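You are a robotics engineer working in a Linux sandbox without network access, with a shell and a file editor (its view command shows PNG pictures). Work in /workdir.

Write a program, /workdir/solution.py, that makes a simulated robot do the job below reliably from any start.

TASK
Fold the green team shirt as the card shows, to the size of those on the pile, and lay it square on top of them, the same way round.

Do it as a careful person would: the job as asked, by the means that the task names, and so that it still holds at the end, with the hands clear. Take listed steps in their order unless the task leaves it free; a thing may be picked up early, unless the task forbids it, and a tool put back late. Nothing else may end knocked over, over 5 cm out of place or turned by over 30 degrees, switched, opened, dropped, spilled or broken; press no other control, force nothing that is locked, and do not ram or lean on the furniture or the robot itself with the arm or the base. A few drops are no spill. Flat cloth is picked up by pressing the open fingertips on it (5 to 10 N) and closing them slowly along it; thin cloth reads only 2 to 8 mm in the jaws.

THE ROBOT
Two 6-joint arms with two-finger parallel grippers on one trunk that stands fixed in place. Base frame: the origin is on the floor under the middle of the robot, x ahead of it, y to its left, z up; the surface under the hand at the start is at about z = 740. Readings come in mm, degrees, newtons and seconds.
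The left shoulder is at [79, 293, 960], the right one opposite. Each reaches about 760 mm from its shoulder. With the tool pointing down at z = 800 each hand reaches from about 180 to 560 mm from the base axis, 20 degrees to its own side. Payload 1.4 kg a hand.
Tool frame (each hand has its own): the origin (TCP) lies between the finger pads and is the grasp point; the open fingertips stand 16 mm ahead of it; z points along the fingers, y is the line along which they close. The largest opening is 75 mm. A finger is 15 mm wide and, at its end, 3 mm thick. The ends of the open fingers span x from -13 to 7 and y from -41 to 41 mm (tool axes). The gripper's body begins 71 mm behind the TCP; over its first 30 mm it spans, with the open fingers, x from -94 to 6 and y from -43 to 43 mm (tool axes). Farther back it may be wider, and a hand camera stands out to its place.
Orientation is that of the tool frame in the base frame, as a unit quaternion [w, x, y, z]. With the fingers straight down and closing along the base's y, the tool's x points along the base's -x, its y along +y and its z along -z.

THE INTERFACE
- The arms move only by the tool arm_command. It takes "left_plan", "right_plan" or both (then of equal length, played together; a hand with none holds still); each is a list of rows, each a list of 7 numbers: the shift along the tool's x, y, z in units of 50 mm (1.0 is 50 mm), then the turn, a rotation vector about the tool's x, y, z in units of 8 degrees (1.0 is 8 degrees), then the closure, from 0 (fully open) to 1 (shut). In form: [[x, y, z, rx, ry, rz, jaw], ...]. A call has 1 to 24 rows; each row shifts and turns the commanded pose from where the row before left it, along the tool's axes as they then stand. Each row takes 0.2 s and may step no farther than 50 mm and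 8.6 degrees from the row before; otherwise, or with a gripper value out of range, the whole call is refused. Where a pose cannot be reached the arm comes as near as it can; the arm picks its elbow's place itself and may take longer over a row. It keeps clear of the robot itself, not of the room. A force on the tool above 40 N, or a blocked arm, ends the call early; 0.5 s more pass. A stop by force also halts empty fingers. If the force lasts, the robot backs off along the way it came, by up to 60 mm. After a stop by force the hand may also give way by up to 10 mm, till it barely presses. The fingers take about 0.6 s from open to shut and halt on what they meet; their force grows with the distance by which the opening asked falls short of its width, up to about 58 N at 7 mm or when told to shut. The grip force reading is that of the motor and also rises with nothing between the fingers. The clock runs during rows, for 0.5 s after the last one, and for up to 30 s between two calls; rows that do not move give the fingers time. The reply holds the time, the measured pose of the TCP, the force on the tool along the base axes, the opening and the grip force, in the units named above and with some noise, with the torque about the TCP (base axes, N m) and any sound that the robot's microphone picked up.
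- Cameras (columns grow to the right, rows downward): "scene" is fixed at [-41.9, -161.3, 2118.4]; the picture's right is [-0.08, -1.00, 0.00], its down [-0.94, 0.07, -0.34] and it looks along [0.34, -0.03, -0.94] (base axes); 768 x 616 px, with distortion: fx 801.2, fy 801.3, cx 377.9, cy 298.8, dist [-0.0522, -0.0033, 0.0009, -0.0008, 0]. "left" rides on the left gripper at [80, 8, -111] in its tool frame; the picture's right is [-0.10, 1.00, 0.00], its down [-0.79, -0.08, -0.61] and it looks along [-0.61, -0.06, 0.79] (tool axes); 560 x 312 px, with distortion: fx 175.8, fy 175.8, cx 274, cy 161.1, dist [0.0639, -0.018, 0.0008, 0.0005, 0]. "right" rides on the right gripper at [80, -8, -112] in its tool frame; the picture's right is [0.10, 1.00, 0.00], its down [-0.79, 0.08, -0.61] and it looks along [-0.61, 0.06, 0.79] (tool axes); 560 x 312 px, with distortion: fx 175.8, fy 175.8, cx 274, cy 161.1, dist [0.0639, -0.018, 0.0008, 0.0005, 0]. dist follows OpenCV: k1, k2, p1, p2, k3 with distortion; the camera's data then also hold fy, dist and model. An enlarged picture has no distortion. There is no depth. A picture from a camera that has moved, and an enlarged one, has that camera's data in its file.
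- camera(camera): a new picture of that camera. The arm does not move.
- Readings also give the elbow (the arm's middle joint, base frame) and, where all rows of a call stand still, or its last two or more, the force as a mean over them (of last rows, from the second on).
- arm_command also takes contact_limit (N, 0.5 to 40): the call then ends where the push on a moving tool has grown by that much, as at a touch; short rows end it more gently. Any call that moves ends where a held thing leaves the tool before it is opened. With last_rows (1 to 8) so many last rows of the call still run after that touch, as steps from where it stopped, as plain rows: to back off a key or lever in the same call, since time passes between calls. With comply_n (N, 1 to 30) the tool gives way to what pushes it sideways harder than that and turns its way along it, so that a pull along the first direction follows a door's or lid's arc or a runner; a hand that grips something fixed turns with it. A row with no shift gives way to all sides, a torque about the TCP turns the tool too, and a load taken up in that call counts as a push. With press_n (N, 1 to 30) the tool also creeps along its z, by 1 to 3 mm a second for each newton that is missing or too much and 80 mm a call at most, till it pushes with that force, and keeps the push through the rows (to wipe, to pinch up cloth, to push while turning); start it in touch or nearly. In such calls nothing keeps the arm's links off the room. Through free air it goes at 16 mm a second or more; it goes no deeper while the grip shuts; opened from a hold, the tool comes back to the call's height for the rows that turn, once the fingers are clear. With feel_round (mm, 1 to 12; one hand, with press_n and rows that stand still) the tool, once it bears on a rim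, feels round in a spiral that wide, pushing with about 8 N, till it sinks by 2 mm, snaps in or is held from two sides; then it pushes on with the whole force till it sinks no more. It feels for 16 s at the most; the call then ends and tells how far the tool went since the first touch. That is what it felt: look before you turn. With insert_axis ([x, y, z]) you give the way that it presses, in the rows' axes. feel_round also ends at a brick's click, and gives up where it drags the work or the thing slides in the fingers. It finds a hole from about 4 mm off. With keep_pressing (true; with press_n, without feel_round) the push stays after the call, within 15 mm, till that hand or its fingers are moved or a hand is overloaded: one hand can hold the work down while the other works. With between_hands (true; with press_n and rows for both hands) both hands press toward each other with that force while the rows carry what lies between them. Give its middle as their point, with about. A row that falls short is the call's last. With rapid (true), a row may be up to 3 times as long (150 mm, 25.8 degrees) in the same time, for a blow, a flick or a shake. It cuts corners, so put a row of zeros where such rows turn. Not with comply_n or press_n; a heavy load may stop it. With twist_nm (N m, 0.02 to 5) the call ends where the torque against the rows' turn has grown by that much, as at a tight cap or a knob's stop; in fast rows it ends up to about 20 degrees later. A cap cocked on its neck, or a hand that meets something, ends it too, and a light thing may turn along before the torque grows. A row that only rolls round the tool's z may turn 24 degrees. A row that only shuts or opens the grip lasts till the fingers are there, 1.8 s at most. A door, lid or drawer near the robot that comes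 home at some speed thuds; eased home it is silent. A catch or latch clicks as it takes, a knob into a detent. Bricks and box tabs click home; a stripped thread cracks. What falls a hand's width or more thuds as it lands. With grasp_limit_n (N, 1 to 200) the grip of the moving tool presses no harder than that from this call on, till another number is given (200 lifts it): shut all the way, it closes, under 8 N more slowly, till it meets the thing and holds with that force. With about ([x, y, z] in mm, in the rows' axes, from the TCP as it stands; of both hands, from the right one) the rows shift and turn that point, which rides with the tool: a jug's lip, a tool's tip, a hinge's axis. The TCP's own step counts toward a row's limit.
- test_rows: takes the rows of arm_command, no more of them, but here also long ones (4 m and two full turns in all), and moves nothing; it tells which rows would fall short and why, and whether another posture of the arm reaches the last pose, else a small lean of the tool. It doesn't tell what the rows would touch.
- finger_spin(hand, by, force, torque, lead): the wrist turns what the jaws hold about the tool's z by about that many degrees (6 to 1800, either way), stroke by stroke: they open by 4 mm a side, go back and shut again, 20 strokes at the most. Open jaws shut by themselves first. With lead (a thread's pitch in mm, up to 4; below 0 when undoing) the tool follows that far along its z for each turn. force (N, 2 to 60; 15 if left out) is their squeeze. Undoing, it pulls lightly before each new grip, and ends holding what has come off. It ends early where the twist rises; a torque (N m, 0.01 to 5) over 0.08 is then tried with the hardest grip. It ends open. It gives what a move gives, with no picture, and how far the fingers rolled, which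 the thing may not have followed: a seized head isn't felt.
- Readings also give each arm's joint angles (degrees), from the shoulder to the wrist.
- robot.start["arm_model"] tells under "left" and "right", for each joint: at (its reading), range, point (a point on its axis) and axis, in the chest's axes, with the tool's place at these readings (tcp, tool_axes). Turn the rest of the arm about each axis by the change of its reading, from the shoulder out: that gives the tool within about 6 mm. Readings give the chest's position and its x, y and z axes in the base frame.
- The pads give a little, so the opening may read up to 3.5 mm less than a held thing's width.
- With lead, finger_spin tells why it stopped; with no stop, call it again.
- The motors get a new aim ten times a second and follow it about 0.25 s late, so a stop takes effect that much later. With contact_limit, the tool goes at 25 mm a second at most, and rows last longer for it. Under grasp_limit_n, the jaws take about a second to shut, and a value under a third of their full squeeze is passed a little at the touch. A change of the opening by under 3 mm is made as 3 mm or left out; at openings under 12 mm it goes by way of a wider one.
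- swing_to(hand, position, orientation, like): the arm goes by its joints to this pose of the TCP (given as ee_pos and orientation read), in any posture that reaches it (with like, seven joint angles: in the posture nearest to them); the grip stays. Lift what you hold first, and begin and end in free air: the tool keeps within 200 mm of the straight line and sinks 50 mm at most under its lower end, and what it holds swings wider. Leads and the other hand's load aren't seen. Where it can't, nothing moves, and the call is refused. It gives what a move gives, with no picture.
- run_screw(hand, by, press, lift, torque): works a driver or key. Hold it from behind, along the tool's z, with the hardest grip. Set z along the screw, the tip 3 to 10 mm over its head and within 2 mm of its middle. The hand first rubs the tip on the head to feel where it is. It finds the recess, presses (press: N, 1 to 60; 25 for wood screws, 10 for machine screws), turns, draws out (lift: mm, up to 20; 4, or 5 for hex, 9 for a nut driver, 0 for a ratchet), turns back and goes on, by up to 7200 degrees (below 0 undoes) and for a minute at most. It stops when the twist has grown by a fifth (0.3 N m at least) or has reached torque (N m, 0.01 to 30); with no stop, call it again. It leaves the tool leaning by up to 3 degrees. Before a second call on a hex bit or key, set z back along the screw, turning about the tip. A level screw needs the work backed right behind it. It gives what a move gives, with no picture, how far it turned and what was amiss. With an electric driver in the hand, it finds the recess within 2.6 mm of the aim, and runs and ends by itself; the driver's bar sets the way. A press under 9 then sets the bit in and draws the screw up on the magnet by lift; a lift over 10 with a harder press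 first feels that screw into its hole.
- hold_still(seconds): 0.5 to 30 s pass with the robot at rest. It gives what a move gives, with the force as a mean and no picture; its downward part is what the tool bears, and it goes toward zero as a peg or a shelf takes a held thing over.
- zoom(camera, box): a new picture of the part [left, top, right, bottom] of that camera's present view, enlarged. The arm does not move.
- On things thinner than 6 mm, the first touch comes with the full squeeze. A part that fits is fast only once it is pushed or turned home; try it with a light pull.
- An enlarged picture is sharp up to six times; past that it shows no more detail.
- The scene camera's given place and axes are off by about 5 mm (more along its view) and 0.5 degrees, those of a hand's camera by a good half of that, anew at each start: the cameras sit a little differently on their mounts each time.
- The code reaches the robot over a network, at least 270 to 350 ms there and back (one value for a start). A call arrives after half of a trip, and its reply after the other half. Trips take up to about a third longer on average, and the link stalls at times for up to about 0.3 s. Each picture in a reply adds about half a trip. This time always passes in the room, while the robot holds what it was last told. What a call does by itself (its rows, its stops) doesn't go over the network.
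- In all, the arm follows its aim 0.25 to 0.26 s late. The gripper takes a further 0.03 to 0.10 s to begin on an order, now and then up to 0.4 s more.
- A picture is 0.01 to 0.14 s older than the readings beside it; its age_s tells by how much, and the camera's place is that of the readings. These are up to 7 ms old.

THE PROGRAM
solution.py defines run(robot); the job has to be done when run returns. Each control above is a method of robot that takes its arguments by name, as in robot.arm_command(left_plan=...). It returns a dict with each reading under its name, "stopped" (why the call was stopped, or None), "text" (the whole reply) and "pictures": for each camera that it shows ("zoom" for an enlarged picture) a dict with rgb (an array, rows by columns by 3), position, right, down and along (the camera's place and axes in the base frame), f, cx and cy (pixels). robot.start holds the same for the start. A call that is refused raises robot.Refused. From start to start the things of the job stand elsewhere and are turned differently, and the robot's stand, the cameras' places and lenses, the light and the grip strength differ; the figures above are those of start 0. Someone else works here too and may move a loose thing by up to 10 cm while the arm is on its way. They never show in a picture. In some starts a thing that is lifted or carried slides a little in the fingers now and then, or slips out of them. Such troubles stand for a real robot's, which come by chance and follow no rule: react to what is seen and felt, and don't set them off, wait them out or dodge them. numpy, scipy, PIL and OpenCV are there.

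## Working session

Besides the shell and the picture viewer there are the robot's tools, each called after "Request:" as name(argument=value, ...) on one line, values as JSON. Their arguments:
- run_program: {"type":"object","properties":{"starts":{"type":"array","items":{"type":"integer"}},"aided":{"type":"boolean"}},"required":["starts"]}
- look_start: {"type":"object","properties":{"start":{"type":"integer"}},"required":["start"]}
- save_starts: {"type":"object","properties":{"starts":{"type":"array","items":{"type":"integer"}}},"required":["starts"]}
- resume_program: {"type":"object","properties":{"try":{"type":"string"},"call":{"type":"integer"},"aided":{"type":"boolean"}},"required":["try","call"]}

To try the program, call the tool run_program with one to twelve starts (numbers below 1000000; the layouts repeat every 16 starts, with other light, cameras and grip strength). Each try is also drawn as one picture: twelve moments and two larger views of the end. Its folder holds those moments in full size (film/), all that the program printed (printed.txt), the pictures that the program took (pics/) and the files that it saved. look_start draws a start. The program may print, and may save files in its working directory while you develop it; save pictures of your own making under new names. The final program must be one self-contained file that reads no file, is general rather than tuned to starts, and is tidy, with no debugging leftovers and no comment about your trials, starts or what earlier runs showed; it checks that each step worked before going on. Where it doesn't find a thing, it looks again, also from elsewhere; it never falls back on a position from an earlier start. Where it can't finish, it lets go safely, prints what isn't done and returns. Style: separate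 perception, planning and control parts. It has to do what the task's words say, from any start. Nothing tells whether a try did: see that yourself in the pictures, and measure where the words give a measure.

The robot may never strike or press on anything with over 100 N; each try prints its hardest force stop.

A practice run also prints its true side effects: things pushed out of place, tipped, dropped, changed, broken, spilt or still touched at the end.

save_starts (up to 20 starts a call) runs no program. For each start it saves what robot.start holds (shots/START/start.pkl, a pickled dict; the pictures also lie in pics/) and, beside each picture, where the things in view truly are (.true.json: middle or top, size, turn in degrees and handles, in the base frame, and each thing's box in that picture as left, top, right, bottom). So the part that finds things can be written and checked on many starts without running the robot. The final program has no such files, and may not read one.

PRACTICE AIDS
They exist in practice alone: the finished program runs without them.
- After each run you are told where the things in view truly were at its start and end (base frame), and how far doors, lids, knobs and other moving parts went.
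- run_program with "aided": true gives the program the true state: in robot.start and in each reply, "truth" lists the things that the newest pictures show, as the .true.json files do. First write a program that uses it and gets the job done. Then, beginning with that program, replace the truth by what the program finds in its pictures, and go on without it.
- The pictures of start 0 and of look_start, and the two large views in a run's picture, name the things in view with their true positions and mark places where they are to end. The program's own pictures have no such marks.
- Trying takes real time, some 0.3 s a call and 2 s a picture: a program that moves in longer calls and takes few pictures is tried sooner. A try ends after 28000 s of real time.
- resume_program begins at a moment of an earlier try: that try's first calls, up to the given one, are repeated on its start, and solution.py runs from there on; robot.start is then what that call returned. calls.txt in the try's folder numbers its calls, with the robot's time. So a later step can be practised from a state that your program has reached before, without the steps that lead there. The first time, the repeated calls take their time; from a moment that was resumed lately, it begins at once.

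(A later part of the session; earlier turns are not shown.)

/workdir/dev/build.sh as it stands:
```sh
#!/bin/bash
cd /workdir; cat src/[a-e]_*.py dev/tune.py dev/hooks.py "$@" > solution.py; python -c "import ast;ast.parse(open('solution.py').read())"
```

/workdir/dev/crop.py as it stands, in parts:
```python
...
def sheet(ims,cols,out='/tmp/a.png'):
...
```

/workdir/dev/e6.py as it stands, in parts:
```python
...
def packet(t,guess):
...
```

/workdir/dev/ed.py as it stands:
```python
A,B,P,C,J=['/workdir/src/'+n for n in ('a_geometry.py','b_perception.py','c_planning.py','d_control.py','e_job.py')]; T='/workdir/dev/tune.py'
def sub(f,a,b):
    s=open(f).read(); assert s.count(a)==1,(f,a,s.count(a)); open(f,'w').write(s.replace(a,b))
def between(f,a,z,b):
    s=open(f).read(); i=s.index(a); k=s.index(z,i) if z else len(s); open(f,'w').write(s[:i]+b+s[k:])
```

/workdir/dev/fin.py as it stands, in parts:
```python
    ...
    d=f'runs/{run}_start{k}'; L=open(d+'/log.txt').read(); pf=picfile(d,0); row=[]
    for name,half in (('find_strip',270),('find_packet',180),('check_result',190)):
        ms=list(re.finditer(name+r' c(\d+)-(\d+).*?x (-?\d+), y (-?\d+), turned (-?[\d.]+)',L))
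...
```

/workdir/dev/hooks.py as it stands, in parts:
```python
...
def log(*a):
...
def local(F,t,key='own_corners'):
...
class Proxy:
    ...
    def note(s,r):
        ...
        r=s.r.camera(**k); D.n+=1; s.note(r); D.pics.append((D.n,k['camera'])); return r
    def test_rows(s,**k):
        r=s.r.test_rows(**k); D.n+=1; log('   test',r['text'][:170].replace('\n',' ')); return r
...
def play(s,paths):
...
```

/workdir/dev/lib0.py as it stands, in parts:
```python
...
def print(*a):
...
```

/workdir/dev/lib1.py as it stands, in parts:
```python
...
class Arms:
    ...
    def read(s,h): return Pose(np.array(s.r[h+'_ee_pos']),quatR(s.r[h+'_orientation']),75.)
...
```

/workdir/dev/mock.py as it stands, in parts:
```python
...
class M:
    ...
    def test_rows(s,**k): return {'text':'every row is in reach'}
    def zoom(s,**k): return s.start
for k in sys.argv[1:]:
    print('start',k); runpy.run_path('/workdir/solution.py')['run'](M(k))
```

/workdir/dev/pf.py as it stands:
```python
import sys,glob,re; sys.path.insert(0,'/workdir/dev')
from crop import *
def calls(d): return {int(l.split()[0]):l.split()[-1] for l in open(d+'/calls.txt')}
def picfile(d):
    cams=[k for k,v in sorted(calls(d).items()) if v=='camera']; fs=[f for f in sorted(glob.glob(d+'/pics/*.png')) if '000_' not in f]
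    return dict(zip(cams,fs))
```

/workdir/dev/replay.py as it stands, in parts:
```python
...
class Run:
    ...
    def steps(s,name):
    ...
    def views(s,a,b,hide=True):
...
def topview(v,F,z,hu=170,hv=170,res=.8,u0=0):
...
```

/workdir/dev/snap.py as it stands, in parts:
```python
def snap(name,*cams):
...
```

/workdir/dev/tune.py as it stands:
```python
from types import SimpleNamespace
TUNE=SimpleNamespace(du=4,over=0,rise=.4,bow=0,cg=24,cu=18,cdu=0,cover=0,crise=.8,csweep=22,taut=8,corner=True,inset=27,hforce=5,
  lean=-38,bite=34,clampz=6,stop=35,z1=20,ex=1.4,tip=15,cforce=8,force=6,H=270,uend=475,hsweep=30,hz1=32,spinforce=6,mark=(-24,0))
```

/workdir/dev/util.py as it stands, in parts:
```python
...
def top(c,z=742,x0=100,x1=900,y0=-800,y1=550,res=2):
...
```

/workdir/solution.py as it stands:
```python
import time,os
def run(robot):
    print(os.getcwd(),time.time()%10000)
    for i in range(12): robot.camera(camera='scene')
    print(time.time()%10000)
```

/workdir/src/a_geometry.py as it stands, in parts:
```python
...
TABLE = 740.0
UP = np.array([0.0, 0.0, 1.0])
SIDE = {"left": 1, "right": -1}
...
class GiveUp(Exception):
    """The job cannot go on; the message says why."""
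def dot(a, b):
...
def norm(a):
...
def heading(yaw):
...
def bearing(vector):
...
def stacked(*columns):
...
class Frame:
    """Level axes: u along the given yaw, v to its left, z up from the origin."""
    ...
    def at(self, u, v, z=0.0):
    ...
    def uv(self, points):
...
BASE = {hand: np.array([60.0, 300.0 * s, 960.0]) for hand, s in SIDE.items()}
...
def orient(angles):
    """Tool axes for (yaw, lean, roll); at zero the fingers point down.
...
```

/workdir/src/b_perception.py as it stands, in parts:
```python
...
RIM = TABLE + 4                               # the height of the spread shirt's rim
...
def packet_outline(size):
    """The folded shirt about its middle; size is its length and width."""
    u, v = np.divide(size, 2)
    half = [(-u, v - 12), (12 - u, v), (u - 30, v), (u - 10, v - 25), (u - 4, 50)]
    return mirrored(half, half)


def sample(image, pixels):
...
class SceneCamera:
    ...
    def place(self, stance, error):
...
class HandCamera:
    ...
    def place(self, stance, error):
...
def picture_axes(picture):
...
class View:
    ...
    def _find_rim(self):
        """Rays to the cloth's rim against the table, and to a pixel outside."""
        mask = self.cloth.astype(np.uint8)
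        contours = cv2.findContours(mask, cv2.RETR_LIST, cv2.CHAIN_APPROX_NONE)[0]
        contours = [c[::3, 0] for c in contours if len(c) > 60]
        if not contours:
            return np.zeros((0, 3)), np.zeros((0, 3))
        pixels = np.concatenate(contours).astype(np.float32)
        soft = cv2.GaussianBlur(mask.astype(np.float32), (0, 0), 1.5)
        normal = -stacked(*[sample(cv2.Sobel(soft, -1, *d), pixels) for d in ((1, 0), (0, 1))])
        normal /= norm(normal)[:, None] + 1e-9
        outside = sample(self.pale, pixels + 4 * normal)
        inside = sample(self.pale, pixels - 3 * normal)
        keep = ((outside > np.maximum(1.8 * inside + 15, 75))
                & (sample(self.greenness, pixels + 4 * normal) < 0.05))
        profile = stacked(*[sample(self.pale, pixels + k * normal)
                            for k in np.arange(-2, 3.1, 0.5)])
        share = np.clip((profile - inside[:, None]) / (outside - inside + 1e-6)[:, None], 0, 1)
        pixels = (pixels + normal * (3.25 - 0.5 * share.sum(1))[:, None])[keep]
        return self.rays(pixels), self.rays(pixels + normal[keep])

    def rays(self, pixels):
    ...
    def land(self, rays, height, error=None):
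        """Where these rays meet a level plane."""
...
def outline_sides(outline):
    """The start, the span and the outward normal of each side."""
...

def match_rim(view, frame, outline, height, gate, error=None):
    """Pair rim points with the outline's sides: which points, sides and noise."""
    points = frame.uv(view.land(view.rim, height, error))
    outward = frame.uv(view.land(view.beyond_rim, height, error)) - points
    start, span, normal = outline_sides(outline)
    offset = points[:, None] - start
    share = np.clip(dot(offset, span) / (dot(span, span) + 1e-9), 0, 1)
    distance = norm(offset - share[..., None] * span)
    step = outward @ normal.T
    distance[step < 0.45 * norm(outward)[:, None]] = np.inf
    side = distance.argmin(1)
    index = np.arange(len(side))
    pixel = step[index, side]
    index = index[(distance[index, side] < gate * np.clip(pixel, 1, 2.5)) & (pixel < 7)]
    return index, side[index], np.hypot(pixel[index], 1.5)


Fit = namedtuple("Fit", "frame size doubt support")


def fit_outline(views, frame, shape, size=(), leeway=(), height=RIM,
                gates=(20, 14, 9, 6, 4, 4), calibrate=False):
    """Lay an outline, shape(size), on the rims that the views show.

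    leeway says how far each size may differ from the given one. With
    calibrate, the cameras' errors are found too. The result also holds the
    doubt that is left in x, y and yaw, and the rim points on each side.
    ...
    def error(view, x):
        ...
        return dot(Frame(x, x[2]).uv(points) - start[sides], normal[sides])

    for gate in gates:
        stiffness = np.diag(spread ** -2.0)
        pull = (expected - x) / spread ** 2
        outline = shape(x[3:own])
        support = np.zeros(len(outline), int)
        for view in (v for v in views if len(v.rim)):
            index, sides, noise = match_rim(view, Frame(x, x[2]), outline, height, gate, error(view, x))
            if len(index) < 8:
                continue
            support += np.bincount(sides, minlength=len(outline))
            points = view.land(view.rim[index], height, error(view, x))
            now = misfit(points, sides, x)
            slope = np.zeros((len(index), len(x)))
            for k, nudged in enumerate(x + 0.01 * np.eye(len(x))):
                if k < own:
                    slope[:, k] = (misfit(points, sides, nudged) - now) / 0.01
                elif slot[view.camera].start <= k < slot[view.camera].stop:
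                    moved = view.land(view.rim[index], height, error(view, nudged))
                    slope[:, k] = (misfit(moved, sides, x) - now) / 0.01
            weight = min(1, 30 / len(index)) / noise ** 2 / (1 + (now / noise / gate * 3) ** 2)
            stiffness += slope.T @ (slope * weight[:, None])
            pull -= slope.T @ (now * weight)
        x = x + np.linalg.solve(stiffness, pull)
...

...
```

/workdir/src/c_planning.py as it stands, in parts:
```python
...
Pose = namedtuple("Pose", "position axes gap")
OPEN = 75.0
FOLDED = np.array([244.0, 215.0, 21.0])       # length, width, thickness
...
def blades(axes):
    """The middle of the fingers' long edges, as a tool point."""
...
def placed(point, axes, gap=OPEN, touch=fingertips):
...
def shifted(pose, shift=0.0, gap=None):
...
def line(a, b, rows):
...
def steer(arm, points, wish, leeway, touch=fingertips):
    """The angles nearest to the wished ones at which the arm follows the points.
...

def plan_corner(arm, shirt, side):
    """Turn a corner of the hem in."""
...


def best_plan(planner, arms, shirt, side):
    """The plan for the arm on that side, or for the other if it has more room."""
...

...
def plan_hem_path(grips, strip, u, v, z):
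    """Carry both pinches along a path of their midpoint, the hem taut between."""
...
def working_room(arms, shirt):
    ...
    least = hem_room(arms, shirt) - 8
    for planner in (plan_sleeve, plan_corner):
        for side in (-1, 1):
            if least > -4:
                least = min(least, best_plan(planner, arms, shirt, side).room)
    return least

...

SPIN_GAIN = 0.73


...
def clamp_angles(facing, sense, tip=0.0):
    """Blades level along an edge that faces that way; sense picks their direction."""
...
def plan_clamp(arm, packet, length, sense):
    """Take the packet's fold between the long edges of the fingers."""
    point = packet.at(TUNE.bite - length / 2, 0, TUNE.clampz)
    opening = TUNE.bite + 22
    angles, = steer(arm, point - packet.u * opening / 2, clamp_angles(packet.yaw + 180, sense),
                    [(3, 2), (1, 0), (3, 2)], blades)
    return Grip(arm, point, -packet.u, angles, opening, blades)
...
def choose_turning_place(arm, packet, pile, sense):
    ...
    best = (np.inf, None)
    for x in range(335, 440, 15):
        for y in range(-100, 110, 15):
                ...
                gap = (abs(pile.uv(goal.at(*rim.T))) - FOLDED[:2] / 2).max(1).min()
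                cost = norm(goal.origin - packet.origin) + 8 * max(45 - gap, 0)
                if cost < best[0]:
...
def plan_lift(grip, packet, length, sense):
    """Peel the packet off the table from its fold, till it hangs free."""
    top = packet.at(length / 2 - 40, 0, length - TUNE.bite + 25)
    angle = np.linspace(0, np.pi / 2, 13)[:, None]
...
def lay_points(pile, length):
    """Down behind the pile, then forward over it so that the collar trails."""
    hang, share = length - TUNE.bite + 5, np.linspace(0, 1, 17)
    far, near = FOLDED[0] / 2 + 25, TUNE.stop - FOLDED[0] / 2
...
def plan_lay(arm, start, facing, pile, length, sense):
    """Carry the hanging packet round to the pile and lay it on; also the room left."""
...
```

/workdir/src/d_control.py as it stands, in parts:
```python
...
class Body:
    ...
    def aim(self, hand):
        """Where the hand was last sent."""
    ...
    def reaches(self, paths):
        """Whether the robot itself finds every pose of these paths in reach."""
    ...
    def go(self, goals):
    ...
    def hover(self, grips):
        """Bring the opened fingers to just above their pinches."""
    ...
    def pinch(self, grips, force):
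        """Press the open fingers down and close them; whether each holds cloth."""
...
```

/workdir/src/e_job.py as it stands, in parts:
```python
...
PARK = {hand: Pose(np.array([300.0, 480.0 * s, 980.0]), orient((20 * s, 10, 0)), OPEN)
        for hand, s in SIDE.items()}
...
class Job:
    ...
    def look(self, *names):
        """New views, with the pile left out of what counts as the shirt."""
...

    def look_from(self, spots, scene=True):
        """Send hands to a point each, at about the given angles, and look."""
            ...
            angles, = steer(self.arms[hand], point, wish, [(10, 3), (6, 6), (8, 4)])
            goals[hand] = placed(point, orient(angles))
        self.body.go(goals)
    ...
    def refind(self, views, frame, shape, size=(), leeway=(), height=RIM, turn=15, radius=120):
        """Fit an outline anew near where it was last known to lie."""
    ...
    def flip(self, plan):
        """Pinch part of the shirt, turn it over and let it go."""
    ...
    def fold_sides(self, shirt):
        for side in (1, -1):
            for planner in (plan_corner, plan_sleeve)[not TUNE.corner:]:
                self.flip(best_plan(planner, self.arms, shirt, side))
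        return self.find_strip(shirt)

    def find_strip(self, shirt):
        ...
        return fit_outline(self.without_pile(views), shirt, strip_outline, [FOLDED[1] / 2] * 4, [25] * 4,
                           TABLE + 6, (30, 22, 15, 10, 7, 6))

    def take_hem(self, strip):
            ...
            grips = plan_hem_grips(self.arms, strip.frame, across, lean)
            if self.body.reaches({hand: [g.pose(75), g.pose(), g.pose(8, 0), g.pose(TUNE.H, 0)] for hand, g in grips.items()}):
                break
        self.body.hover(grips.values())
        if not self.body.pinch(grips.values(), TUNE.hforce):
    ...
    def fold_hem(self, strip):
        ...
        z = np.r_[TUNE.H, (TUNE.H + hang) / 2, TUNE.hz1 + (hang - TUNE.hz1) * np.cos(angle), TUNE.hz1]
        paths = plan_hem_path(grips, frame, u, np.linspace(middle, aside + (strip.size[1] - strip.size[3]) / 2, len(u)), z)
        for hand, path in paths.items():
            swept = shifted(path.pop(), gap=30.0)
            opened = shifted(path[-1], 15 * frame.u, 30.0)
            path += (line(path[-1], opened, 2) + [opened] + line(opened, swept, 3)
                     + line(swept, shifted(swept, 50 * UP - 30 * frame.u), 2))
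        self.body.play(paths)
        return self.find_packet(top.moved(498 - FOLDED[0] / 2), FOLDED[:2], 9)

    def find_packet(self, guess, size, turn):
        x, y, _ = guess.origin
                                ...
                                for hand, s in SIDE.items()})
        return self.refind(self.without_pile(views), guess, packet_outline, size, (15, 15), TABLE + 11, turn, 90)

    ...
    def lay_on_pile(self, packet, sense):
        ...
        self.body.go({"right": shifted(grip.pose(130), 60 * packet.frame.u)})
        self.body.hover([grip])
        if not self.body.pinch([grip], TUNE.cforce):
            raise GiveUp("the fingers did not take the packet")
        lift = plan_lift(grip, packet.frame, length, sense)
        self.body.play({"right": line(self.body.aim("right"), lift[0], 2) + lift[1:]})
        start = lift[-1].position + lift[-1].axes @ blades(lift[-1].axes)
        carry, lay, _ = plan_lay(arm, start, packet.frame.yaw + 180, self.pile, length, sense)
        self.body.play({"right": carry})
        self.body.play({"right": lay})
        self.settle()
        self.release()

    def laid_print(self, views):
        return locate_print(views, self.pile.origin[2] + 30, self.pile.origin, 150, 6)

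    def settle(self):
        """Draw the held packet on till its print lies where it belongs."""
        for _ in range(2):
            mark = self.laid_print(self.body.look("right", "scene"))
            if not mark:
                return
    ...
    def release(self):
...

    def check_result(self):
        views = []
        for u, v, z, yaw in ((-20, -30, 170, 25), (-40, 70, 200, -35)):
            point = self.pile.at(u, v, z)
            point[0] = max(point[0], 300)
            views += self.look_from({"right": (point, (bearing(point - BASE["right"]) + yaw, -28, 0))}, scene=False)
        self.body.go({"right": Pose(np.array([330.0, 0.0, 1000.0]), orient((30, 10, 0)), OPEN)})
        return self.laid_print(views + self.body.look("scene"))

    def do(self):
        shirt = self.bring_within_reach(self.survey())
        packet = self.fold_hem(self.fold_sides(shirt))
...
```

```bash
cd /workdir; python - <<'E'
exec(open('/workdir/dev/ed.py').read())
between(B,"        outside = sample(self.pale, pixels + 4 * normal)","        return self.rays(pixels), self.rays",'''        inside, outside, farther = (sample(self.pale, pixels + k * normal) for k in (-3, 4, 12))
        bright = np.maximum(1.8 * inside + 15, 75)
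        lit, shaded = outside > bright, (farther > bright) & (outside > inside)
        keep = (lit | shaded) & (sample(self.greenness, pixels + 4 * normal) < 0.05)
        profile = stacked(*[sample(self.pale, pixels + k * normal)
                            for k in np.arange(-2, 3.1, 0.5)])
        share = np.clip((profile - inside[:, None]) / (outside - inside + 1e-6)[:, None], 0, 1)
        pixels = (pixels + normal * np.where(lit, 3.25 - 0.5 * share.sum(1), 0.5)[:, None])[keep]
''')
between(B,"def match_rim(","Fit = namedtuple",'''def match_rim(view, frame, outline, height, gate, error=None):
    """Pair rim points with the outline's sides.

    Returns which points, their sides, their noise, and how far outside they
    seem because a thick edge, seen aslant, hides the table behind it.
    """
    points = frame.uv(view.land(view.rim, height, error))
    outward = frame.uv(view.land(view.beyond_rim, height, error)) - points
    start, span, normal = outline_sides(outline)
    origin = view.place(error)[0]
    slant = (points - frame.uv(origin)) @ normal.T / (origin[2] - height)
    blur = (height - RIM) * np.maximum(slant, -0.3 * slant)
    bulge = (height - RIM) * (np.hypot(1, slant) - 1 + 0.5 * np.maximum(slant, 0))
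    offset = points[:, None] - start - bulge[..., None] * normal
    share = np.clip(dot(offset, span) / (dot(span, span) + 1e-9), 0, 1)
    distance = norm(offset - share[..., None] * span)
    step = outward @ normal.T
    distance[step < 0.45 * norm(outward)[:, None]] = np.inf
    pairs = np.arange(len(points)), distance.argmin(1)
    pixel = step[pairs]
    index = np.flatnonzero((distance[pairs] < gate * np.clip(pixel, 1, 2.5)) & (pixel < 7))
    noise = norm(stacked(pixel, 1.5, blur[pairs]))
    return index, pairs[1][index], noise[index], bulge[pairs][index]


''')
sub(B,"            index, sides, noise = match_rim(view, Frame(x, x[2]), outline, height, gate, error(view, x))","            index, sides, noise, bulge = match_rim(view, Frame(x, x[2]), outline, height, gate, error(view, x))")
sub(B,"            weight = min(1, 30","            now -= bulge\n            weight = min(1, 30")
sub(B,"""    half = [(-u, v - 12), (12 - u, v), (u - 30, v), (u - 10, v - 25), (u - 4, 50)]""","""    half = [(-u, v - 10), (10 - u, v), (u - 15, v), (u, v - 15)]""")
E
cat > dev/t_pk.py <<'E'
exec(open('/workdir/dev/replay.py').read())
ims=[]
for k in sys.argv[2:]:
    R=Run(f'runs/{sys.argv[1]}_start{k}'); job=Job.__new__(Job)
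    tr=re.findall(r'find_packet c.*\n\s+true own \S+ top \d+ corners (\S+)',R.L)
    for (a,b,F,t),c in zip(R.steps('find_packet'),tr):
        V=R.views(a,b); fit=job.refind(V,F,packet_outline,FOLDED[:2],(15,15),TABLE+13,9,60)
        c=np.array(eval(c),float); c=fit.frame.uv(F.at(c[:,0],c[:,1])).round()
        print(k,fit.size,fit.support,'true',str(c.astype(int).tolist()).replace(' ',''))
        for v in V:
            im,px=topview(v,fit.frame,TABLE+13,150,150,1.)
            cv2.polylines(im,[px(packet_outline(fit.size)).round().astype(np.int32)],True,(255,0,0))
            for p in px(fit.frame.uv(v.land(v.rim,TABLE+13))): cv2.circle(im,tuple(int(x) for x in np.clip(p,-9,999)),1,(0,0,255),-1)
            ims.append(Image.fromarray(im))
sheet(ims[:24],6)
E
python dev/t_pk.py 011 16 17 20 22 28 29
```

```text
16 [234.  217.7] [ 5 80  4 40  6 77  4 76] true [[-105,112],[-103,-103],[141,-95],[143,105],[107,14]]
16 [243.3 217. ] [ 4 50  6 37  3 57  3 84] true [[123,-87],[119,108],[-128,111],[-118,-102],[85,19]]
17 [228.9 212. ] [ 5 58  2 49  1 78  5 76] true [[-113,103],[-112,-100],[118,-108],[120,108],[117,4]]
17 [229.7 217.2] [ 4 70  8 45  0 47  5 49] true [[120,-108],[110,109],[-120,94],[-110,-105],[110,4]]
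17 [235.7 217.1] [ 2 88  7 61  0 30  0 49] true [[112,-116],[115,105],[-117,102],[-117,-98],[110,-1]]
20 [221.4 213.1] [ 6 91  9 40  0 53  4 81] true [[-107,105],[-99,-110],[126,-117],[136,86],[116,5]]
20 [224.5 221.8] [ 5 90 13 50  2 61  7 51] true [[121,-107],[126,94],[-115,110],[-104,-104],[104,13]]
20 [227.8 214.6] [ 3 84 10 69  1 40  4 83] true [[122,-108],[125,94],[-117,106],[-101,-108],[105,14]]
22 [228.6 228.8] [ 5 50  5 52  6 77  7 80] true [[-106,-111],[120,-105],[118,104],[-105,116],[122,0]]
22 [232.1 221.3] [ 2 61  5 62  7 54  7 65] true [[113,-103],[101,111],[-125,113],[-115,-107],[108,10]]
28 [230.4 239.6] [ 5 74  8 50  3 79  3 81] true [[-119,129],[-106,-118],[118,-89],[110,113],[101,7]]
28 [232.7 235.8] [ 1 32  1 63  7 59  4 67] true [[117,-120],[111,92],[-120,109],[-102,-131],[102,-8]]
29 [227.3 232.4] [ 0 58  4 56  9 74  5 74] true [[-96,122],[-107,-116],[123,-103],[111,109],[120,5]]
29 [229.9 229.7] [ 3 71  2 43  2 58  3 64] true [[113,-106],[97,107],[-108,115],[-113,-123],[106,0]]
29 [234.8 232.3] [ 3 66  6 72  0 50  3 78] true [[114,-105],[95,108],[-109,118],[-114,-119],[107,4]]
```

View /tmp/a.png

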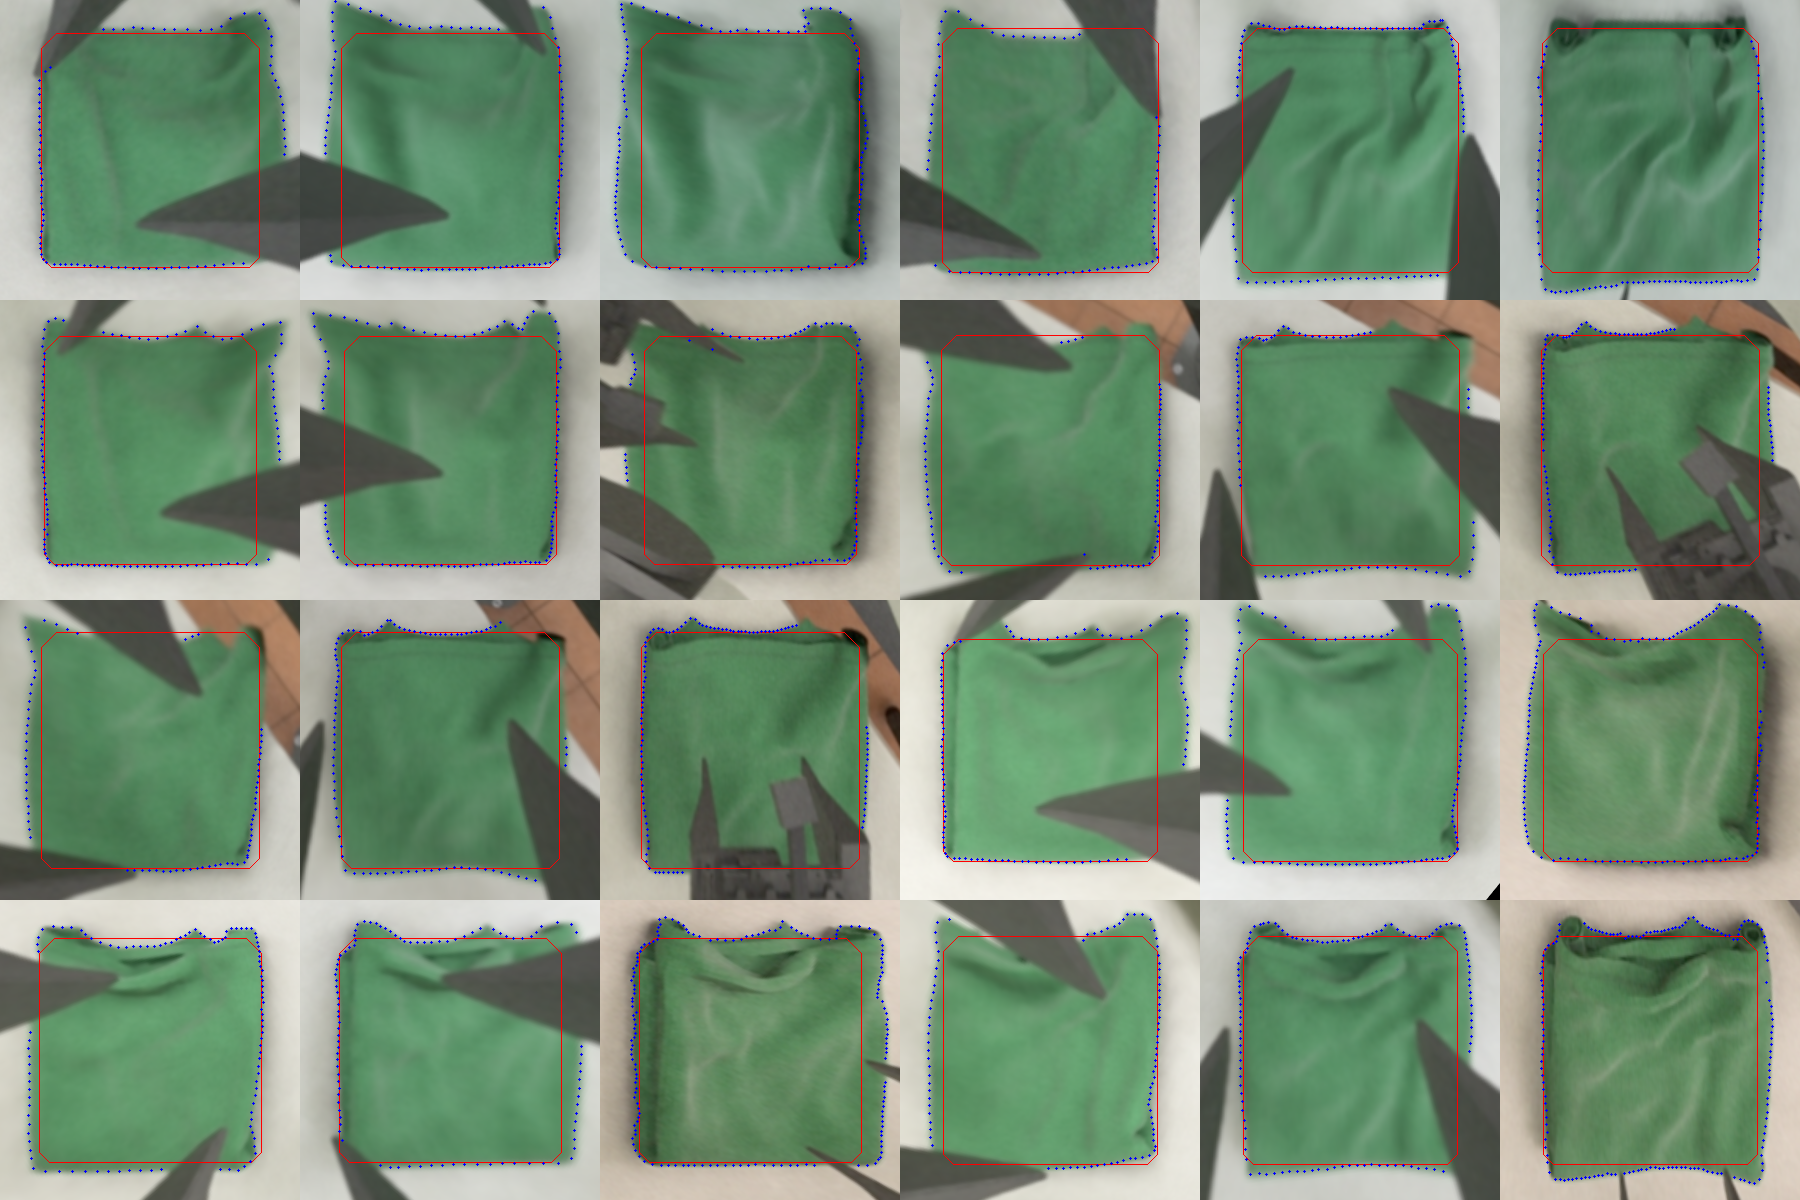

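```bash
cd /workdir; python - <<'E'
exec(open('/workdir/dev/ed.py').read())
between(P,"def plan_corner(","def best_plan","")
sub(P,"""    for planner in (plan_sleeve, plan_corner):
        for side in (-1, 1):
            if least > -4:
                least = min(least, best_plan(planner, arms, shirt, side).room)
""","""    for side in (-1, 1):
        if least > -4:
            least = min(least, best_plan(plan_sleeve, arms, shirt, side).room)
""")
sub(J,"""            for planner in (plan_corner, plan_sleeve)[not TUNE.corner:]:
                self.flip(best_plan(planner, self.arms, shirt, side))
""","""            self.flip(best_plan(plan_sleeve, self.arms, shirt, side))
""")
sub(J,"TABLE + 6, (30, 22","TABLE + 9, (30, 22")
sub(J,"(15, 15), TABLE + 11, turn, 90)","(15, 15), TABLE + 13, turn, 90)")
sub(J,"""            if self.body.reaches({hand: [g.pose(75), g.pose(), g.pose(8, 0), g.pose(TUNE.H, 0)] for hand, g in grips.items()}):
                break
""","""            if self.body.reaches({hand: [shifted(pose, -8 * SIDE[hand] * strip.frame.v)
                                         for pose in (g.pose(75), g.pose(28), g.pose(), g.pose(8, 0))] + [g.pose(TUNE.H, 0)]
                                  for hand, g in grips.items()}):
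                break
""")
sub(J,"""        paths = plan_hem_path(grips, frame, u, np.linspace(middle, aside + (strip.size[1] - strip.size[3]) / 2, len(u)), z)
        for hand, path in paths.items():
            swept = shifted(path.pop(), gap=30.0)
            opened = shifted(path[-1], 15 * frame.u, 30.0)
            path += (line(path[-1], opened, 2) + [opened] + line(opened, swept, 3)
                     + line(swept, shifted(swept, 50 * UP - 30 * frame.u), 2))
        self.body.play(paths)
""","""        paths = plan_hem_path(grips, frame, u, np.linspace(middle, aside + (strip.size[1] - strip.size[3]) / 2, len(u)), z)
        self.body.play({hand: path[:-1] for hand, path in paths.items()})
        D.snap(self, "hem laid", top, top.at(400, 0), 170)
        for hand, (*_, last, swept) in paths.items():
            swept, opened = shifted(swept, gap=30.0), shifted(last, 15 * frame.u, 30.0)
            paths[hand] = (line(last, opened, 2) + [opened] + line(opened, swept, 3)
                           + line(swept, shifted(swept, 50 * UP - 30 * frame.u), 2))
        self.body.play(paths)
        D.snap(self, "hem free", top, top.at(400, 0), 170)
""")
sub(P,"for x in range(335, 440, 15):","for x in range(365, 450, 15):")
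sub(P,"8 * max(45 - gap, 0)","8 * max(55 - gap, 0)")
sub(P,"""    point = packet.at(TUNE.bite - length / 2, 0, TUNE.clampz)
    opening = TUNE.bite + 22
    angles, = steer(arm, point - packet.u * opening / 2, clamp_angles(packet.yaw + 180, sense),
                    [(3, 2), (1, 0), (3, 2)], blades)""","""    point = packet.at(TUNE.bite - length / 2, -sense * TUNE.cshift, TUNE.clampz)
    opening = min(TUNE.bite + 20, OPEN)
    angles, = steer(arm, point - packet.u * opening / 2,
                    clamp_angles(packet.yaw + 180, sense, -TUNE.croll) + [0, TUNE.clean - TUNE.lean, 0],
                    [(3, 1), (1, 0), (3, 2)], blades)""")
sub(P,"top = packet.at(length / 2 - 40, 0, length - TUNE.bite + 25)","top = packet.at(length / 2 - 40, 0, HANG + 20)")
sub(P,"hang, share = length - TUNE.bite + 5, np.linspace","hang, share = HANG, np.linspace")
sub(P,"SPIN_GAIN = 0.73","SPIN_GAIN = 0.73\nHANG = 215.0")
between(J,"        self.body.hover([grip])\n        if not self.body.pinch([grip], TUNE.cforce)","    def laid_print",'''        self.body.hover([grip])
        if not self.body.pinch([grip], TUNE.cforce):
            raise GiveUp("the fingers did not take the packet")
        D.snap(self, "clamped", packet.frame, packet.frame.at(-50, 0), 150, "right")
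        lift = plan_lift(grip, packet.frame, length, sense)
        start = lift[-1].position + lift[-1].axes @ blades(lift[-1].axes)
        self.body.play({"right": line(self.body.aim("right"), lift[0], 2) + lift[1:]})
        self.look_from({"left": (start + 230 * heading(packet.frame.yaw + 180) - 30 * UP, (packet.frame.yaw + 10, 25, 0))}, scene=False)
        D.snap(self, "hanging", packet.frame, start - 90 * UP, 170, "right")
        self.body.go({"left": PARK["left"]})
        carry, lay, _ = plan_lay(arm, start, packet.frame.yaw + 180, self.pile, length, sense)
        self.body.play({"right": carry})
        self.body.play({"right": lay})
        D.snap(self, "laid", self.pile, self.pile.at(0, 0, 20), 170)
        self.settle()
        D.snap(self, "settled", self.pile, self.pile.at(0, 0, 20), 170)
        self.release()
        D.snap(self, "released", self.pile, self.pile.at(0, 0, 20), 170, "right")

''')
between(J,"    def check_result(self):","    def do(self)",'''    def check_result(self):
        views = []
        for u, v, z, yaw in ((-50, -40, 150, 30), (-40, 70, 170, -35)):
            point = self.pile.at(u, v, z)
            point[0] = max(point[0], 290)
            views += self.look_from({"right": (point, (bearing(point - BASE["right"]) + yaw, -20, 0))}, scene=False, gap=0)
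        self.body.go({"right": Pose(np.array([330.0, 0.0, 1000.0]), orient((30, 10, 0)), OPEN)})
        D.snap(self, "end", self.pile, self.pile.at(0, 0, 0), 170)
        return self.laid_print(views + self.body.look("scene"))

''')
sub(J,"def look_from(self, spots, scene=True):","def look_from(self, spots, scene=True, gap=OPEN):")
sub(J,"goals[hand] = placed(point, orient(angles))","goals[hand] = placed(point, orient(angles), gap)")
sub(T,"lean=-38,","lean=-39.5,clean=-40.5,croll=0,cshift=0,")
sub(T,"stop=35","stop=30")
sub(T,"mark=(-24,0)","mark=(-22,0)")
H='/workdir/dev/hooks.py'
sub(H,"    def test_rows(s,**k):","""    def zoom(s,**k):
        r=s.r.zoom(**k); D.n+=1; s.note(r); return r
    def test_rows(s,**k):""")
open(H,'a').write('''
def _snap(job,name,F,point,half,*cams):
    pic=job.body.robot.start['pictures']['scene']; o=np.array(pic['position']); l=(point-o)@picture_axes(pic); c=l[:2]/l[2]; c=c*(1+pic['dist'][0]*(c@c))*pic['f']+[pic['cx'],pic['cy']]; h=half*pic['f']/l[2]
    H,W=pic['rgb'].shape[:2]; c=np.clip(c,h+1,[W-h-1,H-h-1])
    for cam in cams: job.body.look(cam)
    job.body.robot.zoom(camera='scene',box=[int(c[0]-h),int(c[1]-h),int(c[0]+h),int(c[1]+h)])
    log('  snap',name,'c%d'%D.n,*(['own',local(F,D.truth),'corners',local(F,D.truth,'corners')] if D.truth else []))
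D.snap=_snap
''')
E
sed -i "s/if v=='camera'\]/if v in ('camera','zoom')]/" dev/pf.py
cat > dev/x2.py <<'E'
PLAN={0:(52,-39,8,0,0),1:(52,-42,8,0,0),3:(63,-39,8,0,0),4:(63,-42,8,0,0),5:(52,-40.5,4,0,0),6:(63,-40.5,4,0,0),8:(52,-40.5,13,0,0),9:(63,-40.5,13,0,0),
 10:(57,-40.5,8,7,0),12:(57,-40.5,8,13,0),14:(57,-44,8,0,0),15:(57,-40.5,8,0,12)}
_v=PLAN.get(START%16,PLAN[0]); TUNE.__dict__.update(zip('bite clean cforce croll cshift'.split(),_v)); log('VARIANT',_v)
TUNE.uend=466; TUNE.hsweep=(30,15)[START%2]; TUNE.taut=10
E
cat dev/sim.py; dev/build.sh dev/x2.py; python dev/sim.py 0 1 3 4 5 6 8 9 10 12 14 15 2>&1 | tail -20; grep -c '!!' /tmp/dry/log.txt
```

```text
"""Kinematic dry run: renders flat outlines for the cameras, checks rows."""
import sys,os,pickle,json,numpy as np,cv2
sys.path.insert(0,'/workdir/dev')
from scipy.spatial.transform import Rotation
from util import truth
os.makedirs('/tmp/dry',exist_ok=True); os.chdir('/tmp/dry')
def dry(k):
    os.environ['START']=str(k); G={}; exec(open('/workdir/solution.py').read(),G); Frame=G['Frame']; T=truth(k%16)
    S=pickle.load(open(f'/workdir/shots/{k%16}/start.pkl','rb')); t=max(T[1:],key=lambda x:x['centre'][2]); pile=Frame(t['centre'],t['yaw']+90,802); shirt=G['true_frame'](T[0])
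    class R:
        class Refused(Exception): pass
        start=S; st=dict(S,stopped=None,text='')
        def arm_command(s,**k):
            for h in ('left','right'):
                if h+'_plan' not in k: continue
                rows=k[h+'_plan']; assert 1<=len(rows)<=24; q=s.st[h+'_orientation']; A=Rotation.from_quat([*q[1:],q[0]]); p=np.array(s.st[h+'_ee_pos'])
                for r in rows:
                    assert np.linalg.norm(r[:3])<=1 and np.linalg.norm(r[3:6])<=1.07 and 0<=r[6]<=1
                    p=p+A.apply(np.array(r[:3])*50); A=A*Rotation.from_rotvec(np.radians(r[3:6])*8)
                    m=G['Arm'](h).margin(p,A.as_matrix())
                    if m<0: G['log']('   !!margin',h,p.round(),round(m))
                q=A.as_quat(); s.st=dict(s.st); s.st[h+'_ee_pos']=p; s.st[h+'_orientation']=[q[3],*q[:3]]; s.st[h+'_opening']=max(3,75*(1-r[6]))
            return s.st
        def test_rows(s,**k): return {'text':'every row is in reach'}
        def camera(s,camera): return S
    Job=G['Job']; Fit=G['Fit']
    def find_pile(s,v): s.pile=pile; return True
    Job.find_pile=find_pile
    G['search']=lambda seen,o,yaws,near,radius:((shirt if radius>400 else Frame(near,np.mean(yaws))),1.)
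    G['fit_outline']=lambda v,f,shape,size=(),*a,**k:Fit(f,np.array(size,float),np.ones(3),np.full(len(shape(size)),30))
    G['mismatch']=lambda *a,**k:(0,0); G['locate_print']=lambda *a,**k:Frame(pile.at(-5,3),pile.yaw,830)
    G['log']('==== start',k); G['run'](R())
if os.path.exists('log.txt'): os.remove('log.txt')
for k in sys.argv[1:]: dry(int(k))
AttributeError: 'R' object has no attribute 'zoom'

Traceback (most recent call last):
  File "<string>", line 1340, in run
  File "<string>", line 1266, in run
  File "<string>", line 1257, in do
  File "<string>", line 1145, in fold_hem
  File "<string>", line 1347, in _snap
  File "<string>", line 1298, in zoom
AttributeError: 'R' object has no attribute 'zoom'

Traceback (most recent call last):
  File "<string>", line 1340, in run
  File "<string>", line 1266, in run
  File "<string>", line 1257, in do
  File "<string>", line 1145, in fold_hem
  File "<string>", line 1347, in _snap
  File "<string>", line 1298, in zoom
AttributeError: 'R' object has no attribute 'zoom'

0
```

```bash
cd /workdir; sed -i 's/        def camera(s,camera): return S/        def camera(s,camera): return S\n        def zoom(s,**k): return S/' dev/sim.py; python dev/sim.py 0 1 3 4 5 6 8 9 10 12 14 15 2>&1 | tail -20; grep -E '!!|====|Not' /tmp/dry/log.txt | uniq | head -40; grep -E "room=(-|[0-3] )" /tmp/dry/log.txt | cut -c1-100 | head -20
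```

```text
Not done: the packet did not turn round
==== start 0
==== start 1
==== start 3
==== start 4
==== start 5
==== start 6
==== start 8
==== start 9
==== start 10
==== start 12
==== start 14
==== start 15
  c93 t=0.0 rt=1 right n=5 room=2 at=[ 208. -351.  839.] [ 77. -40. -15.] err=[ 0.  0. -0.] F=[-0.7,
  c1 t=0.0 rt=0 left n=5 room=2 at=[310. 240. 990.] [-15.   0.   0.] err=[ 0.  0. -0.] F=[-0.6, 0.1,
  c96 t=0.0 rt=2 right n=5 room=3 at=[ 209. -341.  839.] [ 77. -40. -15.] err=[0. 0. 0.] F=[0.2, -0.
  c99 t=0.0 rt=2 right n=5 room=3 at=[ 209. -341.  839.] [ 77. -40. -15.] err=[0. 0. 0.] F=[0.2, -0.
  c93 t=0.0 rt=1 right n=5 room=2 at=[ 232. -415.  839.] [ 92. -40. -15.] err=[ 0.  0. -0.] F=[-0.1,
  c101 t=0.0 rt=2 right n=9 room=1 at=[ 234. -430.  936.] [-79. -40.  15.] err=[0. 0. 0.] F=[-0.8, 0
  c104 t=0.0 rt=2 right n=12 room=2 at=[ 316. -496.  969.] [  2. -14. -16.] err=[-0.  0.  0.] F=[-0.
```

```bash
cd /workdir; grep -E "====|find_packet|choose_sense|check_result" /tmp/dry/log.txt | cut -c1-75 | awk '/====/{printf "\n%s ",$3} /find_packet/{printf "[%s %s %s] ",$7,$9,$11} /choose_sense/{printf "sense %s ",$6} /check_result/{printf "done"}'
```

```text
0 [442, 65, 0.4] sense 1 [365, -10, -128.4] done
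1 [442, 132, -1.0] sense 1 [365, -10, -128.4] done
3 [442, 67, 3.3] sense 1 [365, -25, -130.0] done
4 [438, 49, 11.9] sense 1 [365, -25, -130.0] done
5 [441, 140, 4.4] sense 1 [365, 5, -127.0] done
6 [441, 36, -5.6] sense 1 [380, -40, -132.9] done
8 [442, 65, 3.2] sense 1 [365, -10, -128.4] done
9 [439, 175, -11.3] sense 1 [365, -25, -130.0] done
10 [436, 42, 14.9] sense 1 [365, -40, -131.6] done
12 [442, 18, 0.9] sense 1 [365, -25, -130.0] [365, -25, -130.0] [365, -25, -130.0] 
14 [440, 155, 8.9] sense 1 [365, -55, -133.2] done
15 [442, 24, 0.5] sense -1 [365, -40, -147.6] done
```

```bash
cd /workdir; python - <<'E'
exec(open('/workdir/dev/ed.py').read())
sub(P,"[(3, 1), (1, 0), (3, 2)], blades)","[(3, 1), (1, 0), (3, 4)], blades)")
E
dev/build.sh dev/x2.py; python dev/sim.py 12 10; grep -A1 "check_pile" /tmp/dry/log.txt | cut -c1-100; grep "op=7[3-5]" /tmp/dry/log.txt | grep -- "-40" | cut -c1-90
```

```text
check_pile c68-73 cpu 0.0 -> None
    pile x 331, y -337, turned -2.0 z 802 | true None
--
check_pile c68-73 cpu 0.0 -> None
    pile x 361, y -353, turned 2.0 z 802 | true None
  c74 t=0.0 rt=1 right n=18 room=9 at=[432. -21. 897.] [143. -40.   4.] err=[-0.  0. -0.] 
  c75 t=0.0 rt=1 right n=5 room=9 at=[471.  25. 795.] [143. -40.   4.] err=[ 0.  0. -0.] F
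  c74 t=0.0 rt=1 right n=17 room=9 at=[432. -21. 897.] [143. -40.   4.] err=[ 0. -0. -0.] 
  c75 t=0.0 rt=1 right n=5 room=9 at=[471.  25. 795.] [143. -40.   4.] err=[ 0. -0.  0.] F
```

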